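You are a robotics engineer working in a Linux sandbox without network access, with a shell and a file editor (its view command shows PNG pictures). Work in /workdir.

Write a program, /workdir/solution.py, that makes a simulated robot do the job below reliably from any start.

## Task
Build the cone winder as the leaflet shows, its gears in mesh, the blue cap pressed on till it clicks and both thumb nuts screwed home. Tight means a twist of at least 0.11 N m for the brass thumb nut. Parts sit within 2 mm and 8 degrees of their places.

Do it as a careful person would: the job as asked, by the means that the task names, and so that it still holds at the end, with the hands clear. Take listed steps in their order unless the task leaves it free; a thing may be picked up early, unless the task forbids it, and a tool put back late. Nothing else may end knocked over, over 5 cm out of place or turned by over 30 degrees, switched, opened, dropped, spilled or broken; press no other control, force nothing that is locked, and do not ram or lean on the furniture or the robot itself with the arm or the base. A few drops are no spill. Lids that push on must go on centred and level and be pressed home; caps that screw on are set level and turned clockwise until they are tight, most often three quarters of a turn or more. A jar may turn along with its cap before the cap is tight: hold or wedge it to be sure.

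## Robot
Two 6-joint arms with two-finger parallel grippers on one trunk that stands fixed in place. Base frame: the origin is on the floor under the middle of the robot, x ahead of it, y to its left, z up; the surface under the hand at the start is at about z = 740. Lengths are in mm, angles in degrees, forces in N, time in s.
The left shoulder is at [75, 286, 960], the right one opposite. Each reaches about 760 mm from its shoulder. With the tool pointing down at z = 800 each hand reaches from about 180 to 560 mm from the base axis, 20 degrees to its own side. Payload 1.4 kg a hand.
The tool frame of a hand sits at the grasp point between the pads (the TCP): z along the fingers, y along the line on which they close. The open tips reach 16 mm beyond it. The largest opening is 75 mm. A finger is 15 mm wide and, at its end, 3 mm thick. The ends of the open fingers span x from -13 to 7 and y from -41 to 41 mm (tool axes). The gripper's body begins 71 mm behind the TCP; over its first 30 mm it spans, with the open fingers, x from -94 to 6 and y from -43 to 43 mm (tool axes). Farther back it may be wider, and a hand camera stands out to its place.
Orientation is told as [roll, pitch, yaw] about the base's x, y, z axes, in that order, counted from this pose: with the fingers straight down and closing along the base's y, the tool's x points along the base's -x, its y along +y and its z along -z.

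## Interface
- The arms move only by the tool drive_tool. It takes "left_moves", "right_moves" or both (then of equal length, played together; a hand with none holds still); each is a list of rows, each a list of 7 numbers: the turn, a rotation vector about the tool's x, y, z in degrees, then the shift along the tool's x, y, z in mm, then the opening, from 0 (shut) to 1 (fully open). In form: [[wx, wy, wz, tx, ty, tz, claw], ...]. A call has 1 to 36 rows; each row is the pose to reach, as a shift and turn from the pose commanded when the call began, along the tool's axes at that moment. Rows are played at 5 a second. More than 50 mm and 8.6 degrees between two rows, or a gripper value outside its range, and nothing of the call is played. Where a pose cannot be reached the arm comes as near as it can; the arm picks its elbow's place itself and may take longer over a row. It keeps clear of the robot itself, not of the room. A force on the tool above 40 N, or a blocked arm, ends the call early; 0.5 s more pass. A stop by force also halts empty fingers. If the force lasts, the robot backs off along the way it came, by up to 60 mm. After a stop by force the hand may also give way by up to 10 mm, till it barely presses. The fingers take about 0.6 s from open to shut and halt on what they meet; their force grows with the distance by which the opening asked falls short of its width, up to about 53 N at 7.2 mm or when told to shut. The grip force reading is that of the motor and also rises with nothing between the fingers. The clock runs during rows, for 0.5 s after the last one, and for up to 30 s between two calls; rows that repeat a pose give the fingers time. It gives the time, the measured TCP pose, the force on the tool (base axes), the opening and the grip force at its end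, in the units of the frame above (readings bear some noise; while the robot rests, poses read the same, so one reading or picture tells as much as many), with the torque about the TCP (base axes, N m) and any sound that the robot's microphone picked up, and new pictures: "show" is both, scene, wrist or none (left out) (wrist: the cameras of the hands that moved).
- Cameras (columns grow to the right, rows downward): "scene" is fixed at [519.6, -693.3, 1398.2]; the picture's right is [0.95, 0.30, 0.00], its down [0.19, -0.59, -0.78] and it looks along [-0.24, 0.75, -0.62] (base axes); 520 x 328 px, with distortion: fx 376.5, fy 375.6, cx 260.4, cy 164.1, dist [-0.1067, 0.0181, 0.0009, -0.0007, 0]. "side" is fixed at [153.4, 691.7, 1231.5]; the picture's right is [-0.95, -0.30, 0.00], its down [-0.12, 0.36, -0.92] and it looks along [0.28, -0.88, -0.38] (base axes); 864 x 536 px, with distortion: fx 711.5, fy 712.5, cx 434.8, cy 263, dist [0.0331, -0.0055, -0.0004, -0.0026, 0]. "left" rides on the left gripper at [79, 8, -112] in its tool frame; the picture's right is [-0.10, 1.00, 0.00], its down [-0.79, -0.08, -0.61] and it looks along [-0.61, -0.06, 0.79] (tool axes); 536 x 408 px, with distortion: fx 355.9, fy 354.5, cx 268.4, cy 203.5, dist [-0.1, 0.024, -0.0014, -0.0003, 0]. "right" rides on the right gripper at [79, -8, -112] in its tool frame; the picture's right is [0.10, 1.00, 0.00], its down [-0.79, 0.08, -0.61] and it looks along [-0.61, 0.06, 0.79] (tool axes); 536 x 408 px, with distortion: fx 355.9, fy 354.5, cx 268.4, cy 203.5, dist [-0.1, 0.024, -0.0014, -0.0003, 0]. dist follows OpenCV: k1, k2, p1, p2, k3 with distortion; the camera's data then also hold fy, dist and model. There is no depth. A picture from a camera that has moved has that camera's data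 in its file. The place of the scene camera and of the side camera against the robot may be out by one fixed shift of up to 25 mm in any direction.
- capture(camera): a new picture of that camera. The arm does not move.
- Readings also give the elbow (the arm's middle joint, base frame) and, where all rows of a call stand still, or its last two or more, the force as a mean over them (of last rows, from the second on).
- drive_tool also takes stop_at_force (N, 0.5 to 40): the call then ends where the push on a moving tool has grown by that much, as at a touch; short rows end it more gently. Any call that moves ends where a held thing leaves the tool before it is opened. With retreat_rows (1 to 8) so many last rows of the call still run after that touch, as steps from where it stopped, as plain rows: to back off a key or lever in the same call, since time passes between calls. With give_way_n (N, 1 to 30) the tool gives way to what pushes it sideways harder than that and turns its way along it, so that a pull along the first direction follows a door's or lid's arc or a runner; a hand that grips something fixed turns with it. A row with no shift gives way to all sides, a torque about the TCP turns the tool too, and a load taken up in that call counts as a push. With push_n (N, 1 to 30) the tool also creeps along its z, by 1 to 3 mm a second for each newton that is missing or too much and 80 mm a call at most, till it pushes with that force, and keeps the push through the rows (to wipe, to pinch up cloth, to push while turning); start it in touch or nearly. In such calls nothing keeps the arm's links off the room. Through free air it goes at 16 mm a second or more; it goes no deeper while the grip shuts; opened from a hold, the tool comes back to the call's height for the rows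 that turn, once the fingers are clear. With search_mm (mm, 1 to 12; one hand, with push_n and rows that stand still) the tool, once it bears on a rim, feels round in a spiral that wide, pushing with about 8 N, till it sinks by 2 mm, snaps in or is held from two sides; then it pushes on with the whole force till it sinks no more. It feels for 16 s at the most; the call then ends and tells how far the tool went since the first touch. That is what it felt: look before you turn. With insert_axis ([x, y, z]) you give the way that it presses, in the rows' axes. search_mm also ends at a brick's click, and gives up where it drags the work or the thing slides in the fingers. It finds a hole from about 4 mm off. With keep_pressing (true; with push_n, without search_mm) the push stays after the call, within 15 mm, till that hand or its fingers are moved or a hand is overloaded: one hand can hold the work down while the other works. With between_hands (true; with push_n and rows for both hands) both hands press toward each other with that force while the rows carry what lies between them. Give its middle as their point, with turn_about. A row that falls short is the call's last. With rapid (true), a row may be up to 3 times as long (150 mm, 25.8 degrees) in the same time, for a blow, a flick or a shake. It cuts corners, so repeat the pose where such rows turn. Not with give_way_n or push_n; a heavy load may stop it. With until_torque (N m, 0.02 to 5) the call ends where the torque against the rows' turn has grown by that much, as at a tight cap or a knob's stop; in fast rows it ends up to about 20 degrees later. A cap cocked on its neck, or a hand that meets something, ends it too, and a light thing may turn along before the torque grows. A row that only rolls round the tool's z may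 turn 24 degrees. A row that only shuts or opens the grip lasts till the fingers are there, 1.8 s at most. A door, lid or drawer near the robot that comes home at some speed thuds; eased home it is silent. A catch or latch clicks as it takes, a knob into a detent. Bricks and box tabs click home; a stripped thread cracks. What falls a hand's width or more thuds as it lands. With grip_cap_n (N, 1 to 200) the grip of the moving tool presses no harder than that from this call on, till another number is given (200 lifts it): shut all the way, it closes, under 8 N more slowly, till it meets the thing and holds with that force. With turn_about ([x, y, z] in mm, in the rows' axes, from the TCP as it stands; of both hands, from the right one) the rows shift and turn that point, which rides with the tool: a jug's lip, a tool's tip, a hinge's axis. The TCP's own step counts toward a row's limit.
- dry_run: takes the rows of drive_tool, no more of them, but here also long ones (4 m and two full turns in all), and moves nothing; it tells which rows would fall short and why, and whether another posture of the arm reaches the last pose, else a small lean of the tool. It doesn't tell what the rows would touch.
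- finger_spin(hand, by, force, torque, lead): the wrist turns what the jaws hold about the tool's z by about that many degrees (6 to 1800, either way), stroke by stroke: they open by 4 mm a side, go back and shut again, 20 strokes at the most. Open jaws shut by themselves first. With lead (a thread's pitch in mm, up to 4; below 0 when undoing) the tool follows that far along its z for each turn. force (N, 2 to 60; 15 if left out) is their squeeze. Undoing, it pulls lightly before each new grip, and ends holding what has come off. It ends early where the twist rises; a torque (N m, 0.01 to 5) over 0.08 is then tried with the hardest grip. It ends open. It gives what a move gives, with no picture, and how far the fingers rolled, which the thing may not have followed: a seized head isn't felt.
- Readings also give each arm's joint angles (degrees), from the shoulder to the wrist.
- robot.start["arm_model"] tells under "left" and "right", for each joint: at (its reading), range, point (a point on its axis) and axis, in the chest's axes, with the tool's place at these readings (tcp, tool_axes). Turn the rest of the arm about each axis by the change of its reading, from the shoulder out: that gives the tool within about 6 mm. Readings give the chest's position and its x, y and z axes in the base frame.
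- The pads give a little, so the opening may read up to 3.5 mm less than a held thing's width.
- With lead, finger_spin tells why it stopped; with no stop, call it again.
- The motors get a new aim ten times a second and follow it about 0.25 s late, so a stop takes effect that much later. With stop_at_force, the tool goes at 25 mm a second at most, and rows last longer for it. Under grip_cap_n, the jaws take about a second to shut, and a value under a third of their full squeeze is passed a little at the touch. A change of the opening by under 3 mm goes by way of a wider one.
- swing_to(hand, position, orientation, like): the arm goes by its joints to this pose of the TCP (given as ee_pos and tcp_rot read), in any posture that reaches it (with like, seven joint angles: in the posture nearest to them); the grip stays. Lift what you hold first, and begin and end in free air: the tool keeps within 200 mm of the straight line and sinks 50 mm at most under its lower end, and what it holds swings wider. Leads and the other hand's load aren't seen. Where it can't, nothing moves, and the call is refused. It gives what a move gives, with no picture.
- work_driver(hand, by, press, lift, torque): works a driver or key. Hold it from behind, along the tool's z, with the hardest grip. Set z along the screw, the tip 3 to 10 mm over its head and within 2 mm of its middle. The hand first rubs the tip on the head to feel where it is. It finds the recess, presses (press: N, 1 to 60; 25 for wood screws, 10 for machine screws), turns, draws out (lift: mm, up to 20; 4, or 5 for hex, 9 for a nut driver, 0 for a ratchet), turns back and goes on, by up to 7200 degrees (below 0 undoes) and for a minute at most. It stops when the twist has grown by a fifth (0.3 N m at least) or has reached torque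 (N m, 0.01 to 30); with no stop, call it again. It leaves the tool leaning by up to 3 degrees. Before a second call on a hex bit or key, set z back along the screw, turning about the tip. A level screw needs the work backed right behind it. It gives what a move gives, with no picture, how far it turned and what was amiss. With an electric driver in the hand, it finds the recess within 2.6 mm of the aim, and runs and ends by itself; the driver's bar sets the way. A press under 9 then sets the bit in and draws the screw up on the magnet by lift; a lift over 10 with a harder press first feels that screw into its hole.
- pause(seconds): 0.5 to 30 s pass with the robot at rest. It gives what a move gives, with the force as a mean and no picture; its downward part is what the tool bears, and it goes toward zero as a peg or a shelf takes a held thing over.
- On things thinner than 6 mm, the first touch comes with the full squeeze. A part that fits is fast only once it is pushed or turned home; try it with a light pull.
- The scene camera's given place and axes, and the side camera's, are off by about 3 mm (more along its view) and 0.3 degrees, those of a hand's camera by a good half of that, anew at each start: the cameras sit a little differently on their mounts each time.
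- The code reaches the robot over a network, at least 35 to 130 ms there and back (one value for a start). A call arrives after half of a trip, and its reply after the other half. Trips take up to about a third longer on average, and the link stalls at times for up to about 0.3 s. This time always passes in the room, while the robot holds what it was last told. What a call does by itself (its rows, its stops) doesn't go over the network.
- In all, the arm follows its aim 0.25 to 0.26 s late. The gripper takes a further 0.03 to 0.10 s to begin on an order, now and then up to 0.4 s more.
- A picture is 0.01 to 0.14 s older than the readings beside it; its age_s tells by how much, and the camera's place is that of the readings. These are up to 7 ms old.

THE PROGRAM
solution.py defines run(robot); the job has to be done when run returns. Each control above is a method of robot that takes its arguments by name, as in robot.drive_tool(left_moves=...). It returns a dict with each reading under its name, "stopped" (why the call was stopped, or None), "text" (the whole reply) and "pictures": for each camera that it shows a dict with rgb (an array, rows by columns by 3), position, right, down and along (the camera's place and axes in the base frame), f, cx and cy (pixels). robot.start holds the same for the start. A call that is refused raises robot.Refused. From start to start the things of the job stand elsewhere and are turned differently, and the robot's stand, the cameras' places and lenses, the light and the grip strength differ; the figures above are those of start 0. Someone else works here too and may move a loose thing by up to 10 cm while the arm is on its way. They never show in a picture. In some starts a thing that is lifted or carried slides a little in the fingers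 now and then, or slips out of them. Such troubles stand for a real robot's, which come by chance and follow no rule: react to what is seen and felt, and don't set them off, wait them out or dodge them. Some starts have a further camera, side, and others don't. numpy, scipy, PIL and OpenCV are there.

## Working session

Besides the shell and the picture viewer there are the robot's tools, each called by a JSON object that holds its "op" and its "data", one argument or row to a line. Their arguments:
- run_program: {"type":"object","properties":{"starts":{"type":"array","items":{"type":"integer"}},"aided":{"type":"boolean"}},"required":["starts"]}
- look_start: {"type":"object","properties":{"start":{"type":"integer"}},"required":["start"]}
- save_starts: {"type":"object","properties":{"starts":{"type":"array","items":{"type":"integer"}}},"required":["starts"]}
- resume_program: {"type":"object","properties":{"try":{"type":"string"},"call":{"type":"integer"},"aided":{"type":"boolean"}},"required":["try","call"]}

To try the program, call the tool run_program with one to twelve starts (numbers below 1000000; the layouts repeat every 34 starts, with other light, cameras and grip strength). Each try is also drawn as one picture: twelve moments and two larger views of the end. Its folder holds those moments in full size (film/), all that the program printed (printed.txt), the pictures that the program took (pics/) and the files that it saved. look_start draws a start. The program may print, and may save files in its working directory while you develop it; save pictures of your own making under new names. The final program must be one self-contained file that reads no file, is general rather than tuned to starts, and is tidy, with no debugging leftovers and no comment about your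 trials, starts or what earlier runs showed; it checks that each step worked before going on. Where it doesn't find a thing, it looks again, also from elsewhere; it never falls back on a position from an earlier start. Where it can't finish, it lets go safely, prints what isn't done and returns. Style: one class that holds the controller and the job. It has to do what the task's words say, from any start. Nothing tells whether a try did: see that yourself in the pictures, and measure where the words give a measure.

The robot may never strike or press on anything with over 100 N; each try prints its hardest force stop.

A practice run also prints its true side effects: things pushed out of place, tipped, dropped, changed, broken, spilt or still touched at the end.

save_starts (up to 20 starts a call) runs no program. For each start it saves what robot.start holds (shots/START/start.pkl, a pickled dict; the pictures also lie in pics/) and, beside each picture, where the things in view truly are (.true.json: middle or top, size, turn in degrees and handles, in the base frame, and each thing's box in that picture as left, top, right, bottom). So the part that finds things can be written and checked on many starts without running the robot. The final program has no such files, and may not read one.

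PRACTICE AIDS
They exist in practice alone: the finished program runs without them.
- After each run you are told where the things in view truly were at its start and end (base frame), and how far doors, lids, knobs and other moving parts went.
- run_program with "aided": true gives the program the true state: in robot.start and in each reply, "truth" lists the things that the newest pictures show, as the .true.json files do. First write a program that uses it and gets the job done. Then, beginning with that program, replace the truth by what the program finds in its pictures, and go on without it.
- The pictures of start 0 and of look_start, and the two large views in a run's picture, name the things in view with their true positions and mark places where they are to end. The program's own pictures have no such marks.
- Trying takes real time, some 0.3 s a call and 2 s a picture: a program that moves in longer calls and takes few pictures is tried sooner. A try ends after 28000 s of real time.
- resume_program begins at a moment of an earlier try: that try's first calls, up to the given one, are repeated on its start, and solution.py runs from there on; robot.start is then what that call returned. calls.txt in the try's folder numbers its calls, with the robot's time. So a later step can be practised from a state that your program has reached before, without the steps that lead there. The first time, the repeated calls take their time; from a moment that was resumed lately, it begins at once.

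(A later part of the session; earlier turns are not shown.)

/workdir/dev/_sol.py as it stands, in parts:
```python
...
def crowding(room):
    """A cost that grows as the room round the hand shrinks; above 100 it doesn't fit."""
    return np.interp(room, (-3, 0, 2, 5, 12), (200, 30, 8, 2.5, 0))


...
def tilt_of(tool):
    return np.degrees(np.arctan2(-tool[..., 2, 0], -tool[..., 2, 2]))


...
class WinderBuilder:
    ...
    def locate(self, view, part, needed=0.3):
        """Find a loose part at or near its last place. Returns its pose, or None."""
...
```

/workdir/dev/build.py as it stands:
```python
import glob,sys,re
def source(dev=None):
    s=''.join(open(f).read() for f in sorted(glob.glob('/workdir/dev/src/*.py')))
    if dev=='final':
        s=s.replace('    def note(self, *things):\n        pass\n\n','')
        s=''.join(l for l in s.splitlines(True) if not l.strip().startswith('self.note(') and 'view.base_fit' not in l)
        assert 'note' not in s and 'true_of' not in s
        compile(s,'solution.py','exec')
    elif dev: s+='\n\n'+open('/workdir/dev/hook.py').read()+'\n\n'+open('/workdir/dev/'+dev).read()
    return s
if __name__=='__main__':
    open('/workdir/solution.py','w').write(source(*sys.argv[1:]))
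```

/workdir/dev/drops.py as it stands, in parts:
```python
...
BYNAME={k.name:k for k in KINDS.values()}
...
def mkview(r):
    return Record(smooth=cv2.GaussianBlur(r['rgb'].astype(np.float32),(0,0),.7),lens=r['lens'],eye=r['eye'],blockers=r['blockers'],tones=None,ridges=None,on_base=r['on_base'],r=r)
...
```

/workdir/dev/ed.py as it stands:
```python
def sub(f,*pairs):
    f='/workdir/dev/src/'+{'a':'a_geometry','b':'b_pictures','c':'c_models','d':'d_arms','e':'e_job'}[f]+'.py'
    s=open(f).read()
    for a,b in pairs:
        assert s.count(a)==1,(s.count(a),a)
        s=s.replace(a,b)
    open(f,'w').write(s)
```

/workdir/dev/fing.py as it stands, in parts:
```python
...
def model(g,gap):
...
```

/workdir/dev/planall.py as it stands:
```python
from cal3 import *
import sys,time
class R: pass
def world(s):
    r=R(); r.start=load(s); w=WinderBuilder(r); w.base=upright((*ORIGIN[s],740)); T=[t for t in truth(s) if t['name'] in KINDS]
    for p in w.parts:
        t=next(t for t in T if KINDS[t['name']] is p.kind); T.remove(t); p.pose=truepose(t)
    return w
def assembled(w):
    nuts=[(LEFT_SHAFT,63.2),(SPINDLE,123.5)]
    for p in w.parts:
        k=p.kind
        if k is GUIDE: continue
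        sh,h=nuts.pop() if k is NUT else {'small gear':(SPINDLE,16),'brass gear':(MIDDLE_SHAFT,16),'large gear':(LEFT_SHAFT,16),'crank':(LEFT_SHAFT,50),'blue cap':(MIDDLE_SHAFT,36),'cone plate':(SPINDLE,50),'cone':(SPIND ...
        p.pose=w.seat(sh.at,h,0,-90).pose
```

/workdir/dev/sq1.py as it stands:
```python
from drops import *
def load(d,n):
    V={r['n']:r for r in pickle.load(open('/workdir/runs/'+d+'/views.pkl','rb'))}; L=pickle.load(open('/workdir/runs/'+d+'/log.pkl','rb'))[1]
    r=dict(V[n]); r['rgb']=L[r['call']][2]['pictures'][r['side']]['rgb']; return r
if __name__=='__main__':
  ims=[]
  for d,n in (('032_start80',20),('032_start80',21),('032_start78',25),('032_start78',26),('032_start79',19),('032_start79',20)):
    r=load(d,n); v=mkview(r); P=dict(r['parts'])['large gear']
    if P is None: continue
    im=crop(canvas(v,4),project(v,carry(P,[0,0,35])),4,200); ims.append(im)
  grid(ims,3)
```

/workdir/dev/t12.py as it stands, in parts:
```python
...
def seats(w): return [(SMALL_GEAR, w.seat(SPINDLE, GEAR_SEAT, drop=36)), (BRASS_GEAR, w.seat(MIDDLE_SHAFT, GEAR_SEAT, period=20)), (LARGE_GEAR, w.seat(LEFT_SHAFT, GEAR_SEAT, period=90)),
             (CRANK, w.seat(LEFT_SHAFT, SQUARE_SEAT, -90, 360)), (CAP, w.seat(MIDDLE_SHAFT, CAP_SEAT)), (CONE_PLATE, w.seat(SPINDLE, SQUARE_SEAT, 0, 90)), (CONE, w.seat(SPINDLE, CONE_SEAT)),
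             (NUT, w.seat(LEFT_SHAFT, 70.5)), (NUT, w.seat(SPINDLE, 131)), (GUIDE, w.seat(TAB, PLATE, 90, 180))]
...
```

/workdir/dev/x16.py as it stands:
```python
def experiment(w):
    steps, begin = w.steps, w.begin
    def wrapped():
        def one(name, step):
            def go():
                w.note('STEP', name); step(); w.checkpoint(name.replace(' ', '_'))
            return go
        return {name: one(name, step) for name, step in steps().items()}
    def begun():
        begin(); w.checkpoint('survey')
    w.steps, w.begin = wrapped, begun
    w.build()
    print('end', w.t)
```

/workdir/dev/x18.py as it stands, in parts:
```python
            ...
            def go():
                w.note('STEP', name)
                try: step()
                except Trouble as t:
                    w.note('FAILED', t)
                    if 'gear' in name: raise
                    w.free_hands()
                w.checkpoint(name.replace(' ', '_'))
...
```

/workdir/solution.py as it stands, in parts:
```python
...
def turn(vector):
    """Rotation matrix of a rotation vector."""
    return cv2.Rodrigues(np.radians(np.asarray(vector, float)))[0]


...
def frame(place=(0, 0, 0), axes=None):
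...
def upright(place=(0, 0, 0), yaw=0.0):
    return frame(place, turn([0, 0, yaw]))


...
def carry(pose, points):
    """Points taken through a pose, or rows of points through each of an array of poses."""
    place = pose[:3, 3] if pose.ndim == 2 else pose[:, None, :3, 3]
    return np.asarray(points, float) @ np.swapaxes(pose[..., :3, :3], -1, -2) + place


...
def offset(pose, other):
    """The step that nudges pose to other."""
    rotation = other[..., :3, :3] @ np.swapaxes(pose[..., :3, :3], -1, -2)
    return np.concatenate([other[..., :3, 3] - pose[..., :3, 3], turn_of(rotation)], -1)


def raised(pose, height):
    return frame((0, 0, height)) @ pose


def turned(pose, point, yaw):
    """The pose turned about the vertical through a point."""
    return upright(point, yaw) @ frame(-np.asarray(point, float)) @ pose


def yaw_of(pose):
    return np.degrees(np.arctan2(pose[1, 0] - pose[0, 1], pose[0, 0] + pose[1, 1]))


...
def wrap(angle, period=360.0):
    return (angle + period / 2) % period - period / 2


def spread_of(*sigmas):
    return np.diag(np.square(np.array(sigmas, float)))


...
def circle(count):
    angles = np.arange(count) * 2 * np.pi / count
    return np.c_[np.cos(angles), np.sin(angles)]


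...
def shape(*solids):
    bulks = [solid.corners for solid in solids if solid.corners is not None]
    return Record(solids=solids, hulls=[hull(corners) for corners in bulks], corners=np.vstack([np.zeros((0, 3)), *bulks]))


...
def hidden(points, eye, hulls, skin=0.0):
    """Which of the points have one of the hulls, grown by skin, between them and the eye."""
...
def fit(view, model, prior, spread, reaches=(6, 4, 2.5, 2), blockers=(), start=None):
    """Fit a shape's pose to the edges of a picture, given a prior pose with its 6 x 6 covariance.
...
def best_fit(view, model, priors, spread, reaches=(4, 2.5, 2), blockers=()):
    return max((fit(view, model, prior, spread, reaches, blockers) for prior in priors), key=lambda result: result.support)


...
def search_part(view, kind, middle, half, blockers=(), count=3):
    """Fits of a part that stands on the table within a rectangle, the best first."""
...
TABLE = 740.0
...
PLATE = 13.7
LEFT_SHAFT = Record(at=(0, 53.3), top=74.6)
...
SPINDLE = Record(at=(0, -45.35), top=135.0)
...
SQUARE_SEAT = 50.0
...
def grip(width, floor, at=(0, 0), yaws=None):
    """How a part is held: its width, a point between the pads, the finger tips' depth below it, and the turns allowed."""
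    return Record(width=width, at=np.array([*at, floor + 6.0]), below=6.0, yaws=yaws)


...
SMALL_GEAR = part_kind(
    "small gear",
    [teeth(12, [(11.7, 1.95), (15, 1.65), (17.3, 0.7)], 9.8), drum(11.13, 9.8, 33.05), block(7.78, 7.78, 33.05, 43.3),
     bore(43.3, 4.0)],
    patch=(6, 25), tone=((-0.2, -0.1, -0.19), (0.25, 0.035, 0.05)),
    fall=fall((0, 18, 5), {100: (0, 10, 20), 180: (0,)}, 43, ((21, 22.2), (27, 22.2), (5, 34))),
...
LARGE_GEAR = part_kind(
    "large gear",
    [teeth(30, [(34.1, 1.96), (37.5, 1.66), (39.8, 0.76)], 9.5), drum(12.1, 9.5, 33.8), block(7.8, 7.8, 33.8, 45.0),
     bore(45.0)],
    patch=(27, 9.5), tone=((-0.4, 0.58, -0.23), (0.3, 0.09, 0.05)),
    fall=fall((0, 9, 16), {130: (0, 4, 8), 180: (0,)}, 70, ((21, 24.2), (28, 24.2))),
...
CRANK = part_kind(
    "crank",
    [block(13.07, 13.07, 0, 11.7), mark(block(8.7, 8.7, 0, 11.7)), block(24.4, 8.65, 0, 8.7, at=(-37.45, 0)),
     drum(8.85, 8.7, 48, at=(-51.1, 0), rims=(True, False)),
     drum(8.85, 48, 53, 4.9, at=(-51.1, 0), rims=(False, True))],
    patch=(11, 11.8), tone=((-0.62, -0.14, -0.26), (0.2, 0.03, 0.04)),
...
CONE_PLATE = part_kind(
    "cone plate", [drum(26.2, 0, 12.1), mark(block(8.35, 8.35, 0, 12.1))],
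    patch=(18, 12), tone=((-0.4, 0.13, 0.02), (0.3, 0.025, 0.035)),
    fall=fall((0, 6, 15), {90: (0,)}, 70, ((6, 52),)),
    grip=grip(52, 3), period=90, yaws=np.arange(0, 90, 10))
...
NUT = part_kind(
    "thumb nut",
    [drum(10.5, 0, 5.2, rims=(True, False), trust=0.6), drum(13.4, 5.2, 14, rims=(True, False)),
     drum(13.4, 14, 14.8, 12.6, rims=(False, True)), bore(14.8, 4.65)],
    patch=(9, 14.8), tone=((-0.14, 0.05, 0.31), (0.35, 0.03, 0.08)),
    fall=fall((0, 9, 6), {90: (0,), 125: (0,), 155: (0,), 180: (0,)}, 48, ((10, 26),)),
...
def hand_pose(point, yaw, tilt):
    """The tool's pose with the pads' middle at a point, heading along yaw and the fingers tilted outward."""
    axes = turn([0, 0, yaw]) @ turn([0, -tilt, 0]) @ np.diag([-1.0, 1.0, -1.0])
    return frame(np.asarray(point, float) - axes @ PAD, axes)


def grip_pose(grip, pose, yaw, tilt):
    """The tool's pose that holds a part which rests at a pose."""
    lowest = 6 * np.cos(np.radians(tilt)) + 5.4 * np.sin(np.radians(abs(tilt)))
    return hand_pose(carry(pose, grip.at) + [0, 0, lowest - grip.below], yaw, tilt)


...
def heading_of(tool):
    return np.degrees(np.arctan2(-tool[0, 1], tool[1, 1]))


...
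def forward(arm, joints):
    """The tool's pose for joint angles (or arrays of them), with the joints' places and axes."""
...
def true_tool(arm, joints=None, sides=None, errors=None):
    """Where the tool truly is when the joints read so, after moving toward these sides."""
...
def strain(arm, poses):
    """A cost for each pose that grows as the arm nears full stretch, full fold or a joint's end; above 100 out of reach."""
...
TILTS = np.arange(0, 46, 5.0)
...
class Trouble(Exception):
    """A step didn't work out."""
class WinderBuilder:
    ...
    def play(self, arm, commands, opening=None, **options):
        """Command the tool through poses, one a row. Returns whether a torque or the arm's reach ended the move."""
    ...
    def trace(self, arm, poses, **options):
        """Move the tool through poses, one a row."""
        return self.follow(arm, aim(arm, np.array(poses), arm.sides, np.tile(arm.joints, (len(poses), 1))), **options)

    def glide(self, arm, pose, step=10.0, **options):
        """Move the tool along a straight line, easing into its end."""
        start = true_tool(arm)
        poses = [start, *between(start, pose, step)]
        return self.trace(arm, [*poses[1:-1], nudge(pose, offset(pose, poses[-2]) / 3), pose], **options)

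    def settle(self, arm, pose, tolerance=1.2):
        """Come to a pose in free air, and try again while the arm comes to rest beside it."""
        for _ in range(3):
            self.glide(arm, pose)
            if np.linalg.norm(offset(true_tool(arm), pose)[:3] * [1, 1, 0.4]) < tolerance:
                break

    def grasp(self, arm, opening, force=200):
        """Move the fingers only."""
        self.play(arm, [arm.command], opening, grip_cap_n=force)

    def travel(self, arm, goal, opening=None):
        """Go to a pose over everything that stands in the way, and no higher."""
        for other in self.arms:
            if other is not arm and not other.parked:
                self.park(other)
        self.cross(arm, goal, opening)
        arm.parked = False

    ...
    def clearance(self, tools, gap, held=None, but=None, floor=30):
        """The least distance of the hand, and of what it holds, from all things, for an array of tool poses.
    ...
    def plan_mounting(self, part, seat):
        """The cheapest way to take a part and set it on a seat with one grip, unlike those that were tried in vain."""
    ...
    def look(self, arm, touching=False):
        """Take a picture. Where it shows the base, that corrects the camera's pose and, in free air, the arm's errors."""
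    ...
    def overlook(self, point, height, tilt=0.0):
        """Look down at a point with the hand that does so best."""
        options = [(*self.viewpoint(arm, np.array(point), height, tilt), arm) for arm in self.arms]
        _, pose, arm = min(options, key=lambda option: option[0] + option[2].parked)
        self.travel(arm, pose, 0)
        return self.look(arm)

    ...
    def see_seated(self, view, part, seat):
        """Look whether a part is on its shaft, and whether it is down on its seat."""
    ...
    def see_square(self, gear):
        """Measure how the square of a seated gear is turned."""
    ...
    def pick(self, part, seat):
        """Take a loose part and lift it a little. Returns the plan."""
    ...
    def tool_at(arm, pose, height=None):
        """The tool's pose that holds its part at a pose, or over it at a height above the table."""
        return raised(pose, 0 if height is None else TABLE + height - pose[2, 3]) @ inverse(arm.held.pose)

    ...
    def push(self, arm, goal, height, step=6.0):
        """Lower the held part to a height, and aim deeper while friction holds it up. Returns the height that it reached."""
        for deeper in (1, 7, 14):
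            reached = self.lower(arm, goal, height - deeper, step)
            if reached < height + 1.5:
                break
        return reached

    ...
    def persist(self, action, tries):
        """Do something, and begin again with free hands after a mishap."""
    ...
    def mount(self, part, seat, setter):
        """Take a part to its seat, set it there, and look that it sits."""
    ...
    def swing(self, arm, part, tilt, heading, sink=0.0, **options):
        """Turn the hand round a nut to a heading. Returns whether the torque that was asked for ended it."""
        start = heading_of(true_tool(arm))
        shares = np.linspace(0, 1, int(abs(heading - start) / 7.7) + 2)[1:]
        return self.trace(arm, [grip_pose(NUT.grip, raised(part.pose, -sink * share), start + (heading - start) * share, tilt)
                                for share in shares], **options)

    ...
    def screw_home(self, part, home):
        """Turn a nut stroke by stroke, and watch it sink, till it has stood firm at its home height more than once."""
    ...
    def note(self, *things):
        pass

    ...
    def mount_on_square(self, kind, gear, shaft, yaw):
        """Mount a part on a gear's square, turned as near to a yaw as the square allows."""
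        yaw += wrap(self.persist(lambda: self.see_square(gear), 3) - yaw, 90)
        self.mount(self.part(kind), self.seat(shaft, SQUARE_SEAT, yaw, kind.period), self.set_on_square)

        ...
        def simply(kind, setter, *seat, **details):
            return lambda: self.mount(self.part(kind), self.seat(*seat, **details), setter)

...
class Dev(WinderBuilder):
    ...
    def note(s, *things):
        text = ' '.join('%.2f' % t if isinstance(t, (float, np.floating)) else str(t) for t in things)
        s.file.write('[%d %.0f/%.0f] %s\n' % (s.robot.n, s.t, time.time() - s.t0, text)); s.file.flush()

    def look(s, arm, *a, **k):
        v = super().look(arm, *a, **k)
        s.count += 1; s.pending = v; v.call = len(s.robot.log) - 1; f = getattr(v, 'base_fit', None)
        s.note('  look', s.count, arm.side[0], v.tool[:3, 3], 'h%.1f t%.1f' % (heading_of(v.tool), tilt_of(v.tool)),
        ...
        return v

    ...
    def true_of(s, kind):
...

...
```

```bash
cd /workdir/dev; rm -rf src_bak3; cp -r src src_bak3; cat > e1.py <<'EOF'
from ed import sub
sub('d',("""        joints = np.stack(np.broadcast_arrays(bearing, 35.0, 90.0, 35.0, 90.0, roll), -1)
""","""        joints = np.stack(np.broadcast_arrays(-arm.outward * bearing, 35.0, 90.0, 35.0, 90.0, -arm.outward * roll), -1)
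"""))
sub('b',("""def best_fit(view, model, priors, spread, reaches=(4, 2.5, 2), blockers=()):
    return max((fit(view, model, prior, spread, reaches, blockers) for prior in priors), key=lambda result: result.support)


def turn_square(view, gear, pose, blockers):
    \"\"\"A gear's pose turned by as many teeth as bring its square onto the edges of a picture.\"\"\"
    rim, _, square = gear.model.solids[:3]
    poses = [pose @ upright(yaw=wrap(360 * tooth / rim.count, 180)) for tooth in range(int(rim.count * gear.period / 360))]
    return max(poses, key=lambda pose: fit(view, shape(square), pose, spread_of(0.5, 0.5, 0.5, 0.1, 0.1, 0.3), (2, 2),
                                           blockers).support)
""","""def best_fit(view, model, priors, spread, reaches=(4, 2.5, 2), blockers=()):
    \"\"\"The best of the fits from several priors. One that hides most of the shape counts for less.\"\"\"
    fits = [fit(view, model, prior, spread, reaches, blockers) for prior in priors]
    most = max(result.count for result in fits) + 1e-6
    return max(fits, key=lambda result: result.support * min(1, 0.25 + result.count / most))


def square_turn(gear, sightings, blockers):
    \"\"\"The turn by whole teeth that brings a gear's square onto the edges of some views, each given with the gear's pose.\"\"\"
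    rim, _, square = gear.model.solids[:3]
    spread = spread_of(0.5, 0.5, 0.5, 0.1, 0.1, 0.3)
    return max(wrap(np.arange(0, gear.period, 360 / rim.count), 180), key=lambda yaw: sum(
        fit(view, shape(square), pose @ upright(yaw=yaw), spread, (2, 2), blockers).count for view, pose in sightings))
"""))
sub('e',
("""        \"\"\"Command the tool through poses, one a row. Returns whether a torque or the arm's reach ended the move.\"\"\"
""","""        \"\"\"Command the tool through poses, one a row. Returns whether a tight grip's twist or the arm's reach ended it.\"\"\"
"""),
("""            if "torque grew" in stopped:
                return True
            if stopped:
                raise Trouble(f"the {arm.side} hand was held up")
            if short:
                return True
""","""            if stopped and "torque grew" not in stopped and "left the tool" not in stopped:
                raise Trouble(f"the {arm.side} hand was held up")
            if stopped or short:
                return True
"""),
("""        stopped = self.play(arm, forward(arm, np.array(leads))[0], opening, **options)
""","""        stopped = self.play(arm, forward(arm, np.clip(leads, *(arm.limits + [1, -1]).T))[0], opening, **options)
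"""),
("""        found = search_part(view, kind, part.pose[:2, 3], (25, 25), blockers) if stands else []
""","""        on_table = stands and part.pose[2, 3] < TABLE + 8
        found = search_part(view, kind, part.pose[:2, 3], (25, 25), blockers) if on_table else []
"""),
("""        return turn_square(view, kind, best.pose, blockers) if kind is LARGE_GEAR else best.pose
""","""        return best.pose @ upright(yaw=square_turn(kind, [(view, best.pose)], blockers) if kind is LARGE_GEAR else 0)
"""),
("""    def see_square(self, gear):
        \"\"\"Measure how the square of a seated gear is turned.\"\"\"
        part = self.part(gear)
        view, blockers = self.overlook(carry(part.pose, [0, 0, 35]), 170), self.blockers(part)
        best = best_fit(view, gear.model, [part.pose @ upright(yaw=yaw) for yaw in gear.yaws],
                        spread_of(0.7, 0.7, 1, 0.3, 0.3, 3), blockers=blockers)
        part.pose = upright(part.pose[:3, 3], yaw_of(turn_square(view, gear, best.pose, blockers)))
        self.note("square", best.support, yaw_of(part.pose), self.true_of(gear))
        return yaw_of(part.pose)
""","""    def see_square(self, seat):
        \"\"\"Turn a seat as its gear's square is turned. The teeth tell the fine turn, close views of the square the rest.\"\"\"
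        gear, sightings = self.part(seat.gear), []
        kind, blockers = gear.kind, self.blockers(gear)
        for tilt in (15, 30):
            view = self.peer(gear, tilt)
            starts = [gear.pose] if sightings else [gear.pose @ upright(yaw=yaw) for yaw in kind.yaws]
            best = best_fit(view, kind.model, starts, spread_of(0.7, 0.7, 1, 0.3, 0.3, 3), blockers=blockers)
            if best.support > 0.35:
                sightings.append((view, best.pose))
                gear.pose = upright(gear.pose[:3, 3], yaw_of(best.pose))
        if not sightings:
            raise Trouble(f"the {kind.name} isn't made out on its shaft")
        gear.pose = gear.pose @ upright(yaw=square_turn(kind, sightings, blockers))
        seat.pose = upright(seat.pose[:3, 3], seat.yaw + wrap(yaw_of(gear.pose) - seat.yaw, 90))
        self.note("square", best.support, yaw_of(seat.pose), self.true_of(kind))

    def peer(self, part, tilt):
        \"\"\"Look closely at a part between open fingers, from as near to a tilt as there is room for.\"\"\"
        point, options = carry(part.pose, [0, 0, part.kind.height]), []
        ways = np.array(list(product(range(-60, 61, 15), TILTS, range(25, 100, 12))))
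        tools = np.array([hand_pose(point + [0, 0, up], yaw, lean) @ frame((-0.4 * up, 0, 0)) for yaw, lean, up in ways])
        common = np.abs(ways - [0, tilt, 25]) @ [0.01, 0.1, 0.05] + 10 * np.maximum(10 - self.clearance(tools, 50), 0)
        for arm in self.arms:
            cost = common + strain(arm, tools) + 10 * hidden((tools @ arm.mount)[:, :3, 3], point, self.blockers(part), 8)
            options.append((cost.min() + arm.parked, arm, tools[np.argmin(cost)]))
        _, arm, tool = min(options, key=lambda option: option[0])
        self.travel(arm, tool, 50)
        return self.look(arm)
"""),
("""            over = raised(grip_pose(plan.grip, part.pose, plan.first, plan.tilt), rise_over""","""            part.tried.append(plan)
            over = raised(grip_pose(plan.grip, part.pose, plan.first, plan.tilt), rise_over"""),
("""                part.tried.append(plan)
                break
""","""                break
"""),
("""                part.tried.append(plan)
                return plan
""","""                return plan
            part.tried.pop()
"""),
("""    def find_hole(self, arm""","""    def wiggle(self, arm, goal, height, twist):
        \"\"\"Press the held part toward a height, circling round a pose and twisting to and fro.\"\"\"
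        poses = [frame((*(2.5 * step), 0)) @ goal @ upright(yaw=twist * step[1]) for step in circle(12 if twist else 8)]
        self.trace(arm, [self.tool_at(arm, pose, height) for pose in (*poses, goal)], touching=True)

    def work_down(self, arm, goal, height):
        \"\"\"Push a part with a square hole down to a height, and wiggle it where it jams.\"\"\"
        for _ in range(3):
            if self.push(arm, goal, height) < height + 5:
                return
            self.wiggle(arm, goal, height - 5, 6)
        raise Trouble(f"the {arm.held.part.kind.name} jams above its seat")

    def find_hole(self, arm"""),
("""                self.trace(arm, [self.tool_at(arm, frame((*(last + 2.5 * step), 0)) @ twisted, top - 12)
                                 for step in (*circle(8), np.zeros(2))], touching=True)
""","""                self.wiggle(arm, frame((*last, 0)) @ twisted, top - 12, 1.5 * max(twists))
"""),
("""    def seat(self, shaft, height, yaw=0.0, period=0, drop=0.0):
        \"\"\"A place on a shaft. period is the turn after which a part fits again, drop how far above it may be let go.\"\"\"
        return Record(pose=self.base @ upright((*shaft.at, height), yaw), period=period, top=shaft.top, drop=drop)
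""","""    def seat(self, shaft, height, yaw=0.0, period=0, drop=0.0, gear=None):
        \"\"\"A place on a shaft, or on the square of a gear there.

        period is the turn after which a part fits again, drop how far above its place it may be let go.
        \"\"\"
        pose = self.base @ upright((*shaft.at, height), yaw)
        return Record(pose=pose, yaw=yaw_of(pose), period=period, top=shaft.top, drop=drop, gear=gear)
"""),
("""            if not part.seated:
                plan = self.pick(part, seat)
""","""            if not part.seated:
                if seat.gear and part.pose[2, 3] < seat.pose[2, 3]:
                    self.see_square(seat)
                plan = self.pick(part, seat)
"""),
("""                self.see_seated(self.look(plan.arm), part, seat)
            if not part.seated:
""","""                self.see_seated(self.look(plan.arm), part, seat)
            if not part.seated and part.pose is not None:
                self.see_seated(self.overlook(seat.pose[:3, 3], 150, 25), part, seat)
            if not part.seated:
"""),
("""        if self.push(arm, goal, SQUARE_SEAT) > SQUARE_SEAT + 5:
            raise Trouble(f"the {arm.held.part.kind.name} didn't go onto its square")
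        if crank:
            goal = upright(goal[:3, 3], yaw_of(self.base) - 90)
""","""        self.work_down(arm, goal, SQUARE_SEAT)
        if crank:
            goal = upright(goal[:3, 3], seat.yaw)
"""),
("""        if self.push(arm, goal, PLATE - 1) > PLATE + 6:
            raise Trouble("the yarn guide didn't go onto its tab")
""","""        self.work_down(arm, goal, PLATE + 1)
"""),
("""        \"\"\"Turn the hand round a nut to a heading. Returns whether the torque that was asked for ended it.\"\"\"
        start = heading_of(true_tool(arm))
        shares = np.linspace(0, 1, int(abs(heading - start) / 7.7) + 2)[1:]
        return self.trace(arm, [grip_pose(NUT.grip, raised(part.pose, -sink * share), start + (heading - start) * share, tilt)
                                for share in shares], **options)
""","""        \"\"\"Turn the hand round a nut to a heading.\"\"\"
        start = heading_of(true_tool(arm))
        self.trace(arm, [grip_pose(NUT.grip, raised(part.pose, -sink * share), start + (heading - start) * share, tilt)
                         for share in np.linspace(0, 1, int(abs(heading - start) / 7.7) + 2)[1:]], **options)
"""),
("""            height = found.pose[2, 3] - home if found.support > 0.3 else max(part.pose[2, 3] - home - lead, 0)
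            part.pose = raised(part.pose, home + height - part.pose[2, 3])
            heights.append(height)
            self.note("  nut", found.support, offset(raised(part.pose, -height), found.pose)[:3], self.true_of(NUT))
            if firm >= (2 if height < 0.4 else 4):
                break
""","""            part.pose = raised(part.pose, 0.6 * (found.pose - part.pose)[2, 3] * (found.support > 0.45))
            height = part.pose[2, 3] - home
            heights.append(height)
            self.note("  nut", found.support, offset(raised(part.pose, -height), found.pose)[:3], height, self.true_of(NUT))
            if height < 3.5 and firm >= (2 if height < 0.4 else 4):
                break
"""),
("""            self.grasp(arm, 0, 30 if height < 2 else 18)
            stopped = self.swing(arm, part, tilt, last, lead + 3 * (height > 6.5), touching=True,
                                 **({"until_torque": 0.22} if height < 2 else {}))
            firm = firm + 1 if stopped else 0
""","""            nearly_home = height < 2.2 or firm
            self.grasp(arm, 0, 30 if nearly_home else 18)
            if arm.gap < NUT.grip.width / 2:
                part.pose, part.seated = None, False
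                raise Trouble("a thumb nut is gone from its shaft")
            self.swing(arm, part, tilt, last, lead + 3 * (height > 6.5), touching=True,
                       **({"until_torque": 0.22} if nearly_home else {}))
            firm = firm + 1 if self.reply["stopped"] else 0
            part.pose = raised(part.pose, 0 if firm else -np.clip(height, 0, lead))
"""),
("""    def mount_on_square(self, kind, gear, shaft, yaw):
        \"\"\"Mount a part on a gear's square, turned as near to a yaw as the square allows.\"\"\"
        yaw += wrap(self.persist(lambda: self.see_square(gear), 3) - yaw, 90)
        self.mount(self.part(kind), self.seat(shaft, SQUARE_SEAT, yaw, kind.period), self.set_on_square)

""",""),
("""        self.mount(part, seat, self.set_on_tip)
        self.persist(lambda: self.screw_home(part, TABLE + shaft.top - 11.4), 3)
""","""
        def attempt():
            self.mount(part, seat, self.set_on_tip)
            self.screw_home(part, TABLE + shaft.top - 11.4)

        self.persist(attempt, 3)

    def trim_crank(self):
        \"\"\"Turn the crank back to where the leaflet shows it, if the work on the nuts has carried it round.\"\"\"
        part, seat = self.part(CRANK), self.seat(LEFT_SHAFT, SQUARE_SEAT, CRANK_YAW, CRANK.period)
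        priors = [seat.pose @ upright(yaw=yaw) @ frame(axes=turn([0, -2, 0])) for yaw in range(-60, 61, 3)]
        for _ in range(4):
            view = self.overlook(carry(part.pose, [-25, 0, 15]), 170)
            found = best_fit(view, CRANK.model, priors, spread_of(0.5, 0.5, 1, 1, 1, 3), blockers=self.blockers(part))
            self.note("crank at", found.support, offset(seat.pose, found.pose), self.true_of(CRANK))
            if found.support < 0.3:
                raise Trouble("the crank isn't made out on its shaft")
            part.pose, part.tried = upright(seat.pose[:3, 3], yaw_of(found.pose)), []
            if abs(wrap(yaw_of(part.pose) - seat.yaw)) < 2.5:
                return
            plan = self.plan_mounting(part, seat)
            start, end = (grip_pose(CRANK.grip, raised(pose, 12), plan.first, plan.tilt) for pose in (part.pose, seat.pose))
            self.travel(plan.arm, raised(start, 40), CRANK.grip.width + 14)
            self.settle(plan.arm, start)
            self.grasp(plan.arm, 0, 12)
            self.settle(plan.arm, end, 0.8)
            self.grasp(plan.arm, CRANK.grip.width + 14)
            self.glide(plan.arm, raised(end, 40))
        raise Trouble("the crank doesn't stay as the leaflet shows it")
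"""),
("""                "crank": lambda: self.mount_on_square(CRANK, LARGE_GEAR, LEFT_SHAFT, -90),
""","""                "crank": simply(CRANK, self.set_on_square, LEFT_SHAFT, SQUARE_SEAT, CRANK_YAW, period=360, gear=LARGE_GEAR),
"""),
("""                "cone plate": lambda: self.mount_on_square(CONE_PLATE, SMALL_GEAR, SPINDLE, 0),
""","""                "cone plate": simply(CONE_PLATE, self.set_on_square, SPINDLE, SQUARE_SEAT, period=90, gear=SMALL_GEAR),
"""),
("""yaw=90, period=180)}
""","""yaw=90, period=180),
                "crank's turn": lambda: self.persist(self.trim_crank, 2)}
"""))
sub('c',("PITCH = 1.25\n","CRANK_YAW = -90.0\nPITCH = 1.25\n"))
EOF
python e1.py; python build.py x16.py; python -c "
import ast;ast.parse(open('/workdir/solution.py').read())"; cat t12.py; cat x18.py; cat x15.py
```

```text
from planall import *
import _sol
from multiprocessing import Pool
def seats(w): return [(SMALL_GEAR, w.seat(SPINDLE, GEAR_SEAT, drop=36)), (BRASS_GEAR, w.seat(MIDDLE_SHAFT, GEAR_SEAT, period=20)), (LARGE_GEAR, w.seat(LEFT_SHAFT, GEAR_SEAT, period=90)),
             (CRANK, w.seat(LEFT_SHAFT, SQUARE_SEAT, -90, 360)), (CAP, w.seat(MIDDLE_SHAFT, CAP_SEAT)), (CONE_PLATE, w.seat(SPINDLE, SQUARE_SEAT, 0, 90)), (CONE, w.seat(SPINDLE, CONE_SEAT)),
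             (NUT, w.seat(LEFT_SHAFT, 70.5)), (NUT, w.seat(SPINDLE, 131)), (GUIDE, w.seat(TAB, PLATE, 90, 180))]
def job(s):
    w=world(s); out='%d %s'%(s,ORIGIN[s])
    for kind,seat in seats(w):
        P=[(w.plan_mounting(p,seat),p) for p in w.parts if p.kind is kind and not p.seated]; plan,part=min(P,key=lambda x:x[0].cost)
        keep=_sol.SURROUNDINGS,_sol.TRUNK; _sol.SURROUNDINGS=shape(block(1,1,0,1,at=(900,0))); _sol.TRUNK=shape(keep[1].solids[0])
        old=w.plan_mounting(part,seat); _sol.SURROUNDINGS,_sol.TRUNK=keep
        out+=' %s%d:%.0f'%(plan.arm.side[0],plan.tilt,plan.cost)+('(was %.0f)'%old.cost if plan.cost>old.cost+.3 else '')
        part.pose,part.seated=seat.pose,True
    return out
if __name__=='__main__':
    for r in Pool(2).imap(job,range(34)): print(r,flush=True)
def experiment(w):
    number = int(os.getcwd().split('start')[-1]); rng = np.random.default_rng(number)
    steps, begin, bring = w.steps, w.begin, w.bring
    left = {id(p): int(rng.random() < {CONE.name: 1, GUIDE.name: 1, CAP.name: .8, SMALL_GEAR.name: .7, CRANK.name: .7}.get(p.kind.name, .4)) for p in w.parts}
    def dropping(plan, seat):
        key = id(plan.arm.held.part)
        if left[key]: left[key] -= 1; w.robot.drop = rng.uniform(.15, .9)
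        try: return bring(plan, seat)
        finally: w.robot.drop = None
    def wrapped():
        def one(name, step):
            def go():
                w.note('STEP', name)
                try: step()
                except Trouble as t:
                    w.note('FAILED', t)
                    if 'gear' in name: raise
                    w.free_hands()
                w.checkpoint(name.replace(' ', '_'))
            return go
        return {name: one(name, step) for name, step in steps().items()}
    def begun():
        begin(); w.checkpoint('survey')
    w.steps, w.begin, w.bring, w.screw_home = wrapped, begun, dropping, lambda *a: None
    w.build()
    print('end', w.t)
def experiment(w):
    def fake(part, home): pass
    w.screw_home = fake
    w.begin(); w.checkpoint('survey')
    for name, step in w.steps().items():
        w.note('STEP', name)
        try:
            step()
        except Trouble as t:
            w.note('FAILED', name, t); print('FAILED', name, t)
            return
        w.checkpoint(name.replace(' ', '_'))
    print('done', w.t)
```

```bash
cd /workdir/dev; cat > e2.py <<'EOF'
from ed import sub
sub('e',
("""        ways = np.array(list(product(range(-60, 61, 15), TILTS, range(25, 100, 12))))
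        tools = np.array([hand_pose(point + [0, 0, up], yaw, lean) @ frame((-0.4 * up, 0, 0)) for yaw, lean, up in ways])
        common = np.abs(ways - [0, tilt, 25]) @ [0.01, 0.1, 0.05] + 10 * np.maximum(10 - self.clearance(tools, 50), 0)
""","""        ways = np.array(list(product(range(-60, 61, 20), TILTS, range(25, 100, 18), (10, 30, 50))))
        tools = np.array([hand_pose(point + [0, 0, up], yaw, lean) @ frame((back, 0, 0)) for yaw, lean, up, back in ways])
        common = np.abs(ways - [0, tilt, 25, 10]) @ [0.01, 0.1, 0.05, 0.02] + crowding(self.clearance(tools, 50) - 5)
"""),
("""            plan = self.plan_mounting(part, seat)
            start, end""","""            plan = self.plan_mounting(part, seat)
            if plan.cost > 100:
                break
            start, end"""),
("the crank doesn't stay as the leaflet shows it","the crank isn't turned as the leaflet shows it"))
EOF
python e2.py; cat > t13.py <<'EOF'
from t12 import *
import time
def job(s):
    w=world(s); out='%d %s'%(s,ORIGIN[s])
    def travel(arm,tool,op): 
        nonlocal out
        L=sys._getframe(1).f_locals; out+=' [%s h%d t%d z%d c%.1f]'%(arm.side[0],heading_of(tool),round(tilt_of(tool)),tool[2,3],min(o[0] for o in L['options']))
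    w.travel=travel; w.look=lambda a:None
    for kind,seat in seats(w):
        if seat.gear if False else kind in (CRANK,CONE_PLATE):
            for t in (15,30): w.peer(w.part(LARGE_GEAR if kind is CRANK else SMALL_GEAR),t)
        part=[p for p in w.parts if p.kind is kind and not p.seated][0]
        part.pose,part.seated=seat.pose,True
    part=w.part(CRANK); seat=w.seat(LEFT_SHAFT,SQUARE_SEAT,-90,360); part.pose=seat.pose@upright(yaw=8); p=w.plan_mounting(part,seat)
    return out+' trim %s t%d h%d c%.1f'%(p.arm.side[0],p.tilt,p.first,p.cost)
import sys
seen=set()
for s in range(34):
    if tuple(ORIGIN[s]) in seen: continue
    seen.add(tuple(ORIGIN[s])); t=time.time(); print(job(s),'%.1f'%(time.time()-t),flush=True)
EOF
export OMP_NUM_THREADS=1 OPENBLAS_NUM_THREADS=1; python t13.py
cat > t14.py <<'EOF'
from sq1 import *
for n in (29,30,31,32):
    r=load('032_start86',n); v=mkview(r); v.on_base=True
    w=WinderBuilder.__new__(WinderBuilder); w.base=r['base']; w.arms=[]; w.true_of=lambda k:''; w.note=print
    w.parts=[Record(kind=BYNAME[nm],pose=p) for nm,p in r['parts']]
    part=w.part(CRANK); P=part.pose
    for yaw in (-92,88):
        part.pose=upright(P[:3,3],yaw); got=w.locate(v,part); print(n,yaw,None if got is None else yaw_of(got))
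EOF
python t14.py
```

```text
0 (465, -27) [l h0 t15 z833 c10.0] [r h0 t30 z830 c10.0] [r h0 t15 z831 c10.0] [r h0 t30 z828 c10.0] trim l t10 h6 c0.3 8.6
2 (565, -127) [r h0 t20 z818 c11.3] [r h0 t30 z830 c10.0] [r h0 t15 z826 c10.4] [r h0 t30 z828 c10.0] trim r t35 h12 c1.8 8.0
4 (565, -27) [l h-20 t20 z818 c11.9] [l h-20 t30 z830 c10.4] [r h0 t20 z816 c11.3] [r h0 t30 z828 c10.0] trim l t30 h0 c1.3 8.0
11 (465, -77) [r h0 t15 z833 c10.0] [r h0 t30 z830 c10.0] [r h0 t15 z831 c10.0] [r h0 t30 z828 c10.0] trim l t20 h0 c0.5 8.4
12 (515, -27) [l h0 t15 z822 c10.8] [l h0 t30 z830 c10.0] [r h0 t15 z831 c10.4] [r h0 t30 z828 c10.0] trim l t20 h0 c0.7 8.6
19 (515, -77) [r h0 t15 z822 c10.9] [r h0 t30 z830 c10.0] [r h0 t15 z831 c10.0] [r h0 t30 z828 c10.0] trim l t30 h0 c1.1 8.7
located crank 0.45283359838621445 [ 0.12 -0.4  -0.36 -0.05  0.14  1.07] 
29 -92 -90.92927680378556
located crank 0.5230554551709582 [-0.16  0.46  0.57 -0.05 -0.02  1.16] 
29 88 89.16462181692718
located crank 0.4709429773283697 [ 0.01 -0.02 -0.03  0.02  0.02 -0.62] 
30 -92 -92.61903429936335
located crank 0.4709429773283697 [  0.01  -0.02  -0.03   0.02  -0.02 179.38] 
30 88 -92.61903429936335
located crank 0.4547896227480429 [ 0.06 -0.52 -0.39  0.03  0.2   1.43] 
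31 -92 -90.56806400750665
located crank 0.45172945305650775 [   0.07   -0.55   -0.46   -0.23    0.04 -178.43] 
31 88 -90.43264693764878
located crank 0.5031592027145043 [-0.   -0.   -0.    0.    0.    1.26] 
32 -92 -90.73876134223683
located crank 0.5031592027145043 [  -0.     -0.     -0.     -0.      0.01 -178.74] 
32 88 -90.73876134223683
```

```bash
cd /workdir/dev; cat > e3.py <<'EOF'
from ed import sub
sub('e',
("""            cost = common + strain(arm, tools) + 10 * hidden((tools @ arm.mount)[:, :3, 3], point, self.blockers(part), 8)
""","""            unseen = hidden((tools @ arm.mount)[:, :3, 3], point - [12, 0, 0], self.blockers(part), 5)
            cost = common + strain(arm, tools) + 10 * unseen
"""))
EOF
python e3.py; export OMP_NUM_THREADS=1 OPENBLAS_NUM_THREADS=1; python t13.py; python build.py x16.py
```

```text
0 (465, -27) [l h0 t15 z833 c0.0] [r h0 t30 z830 c0.0] [r h0 t15 z831 c0.0] [r h0 t30 z828 c0.0] trim l t10 h6 c0.3 9.4
2 (565, -127) [r h0 t20 z818 c1.3] [r h0 t30 z830 c0.0] [r h0 t15 z826 c0.4] [r h0 t30 z828 c0.0] trim r t35 h12 c1.8 8.9
4 (565, -27) [l h-20 t20 z818 c1.9] [l h-20 t30 z830 c0.4] [r h0 t20 z816 c1.3] [r h0 t30 z828 c0.0] trim l t30 h0 c1.3 8.5
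11 (465, -77) [r h0 t15 z833 c0.0] [r h0 t30 z830 c0.0] [r h0 t15 z831 c0.0] [r h0 t30 z828 c0.0] trim l t20 h0 c0.5 8.9
12 (515, -27) [l h0 t15 z822 c0.8] [l h0 t30 z830 c0.0] [r h0 t15 z831 c0.4] [r h0 t30 z828 c0.0] trim l t20 h0 c0.7 8.5
19 (515, -77) [r h0 t15 z822 c0.9] [r h0 t30 z830 c0.0] [r h0 t15 z831 c0.0] [r h0 t30 z828 c0.0] trim l t30 h0 c1.1 8.3
```

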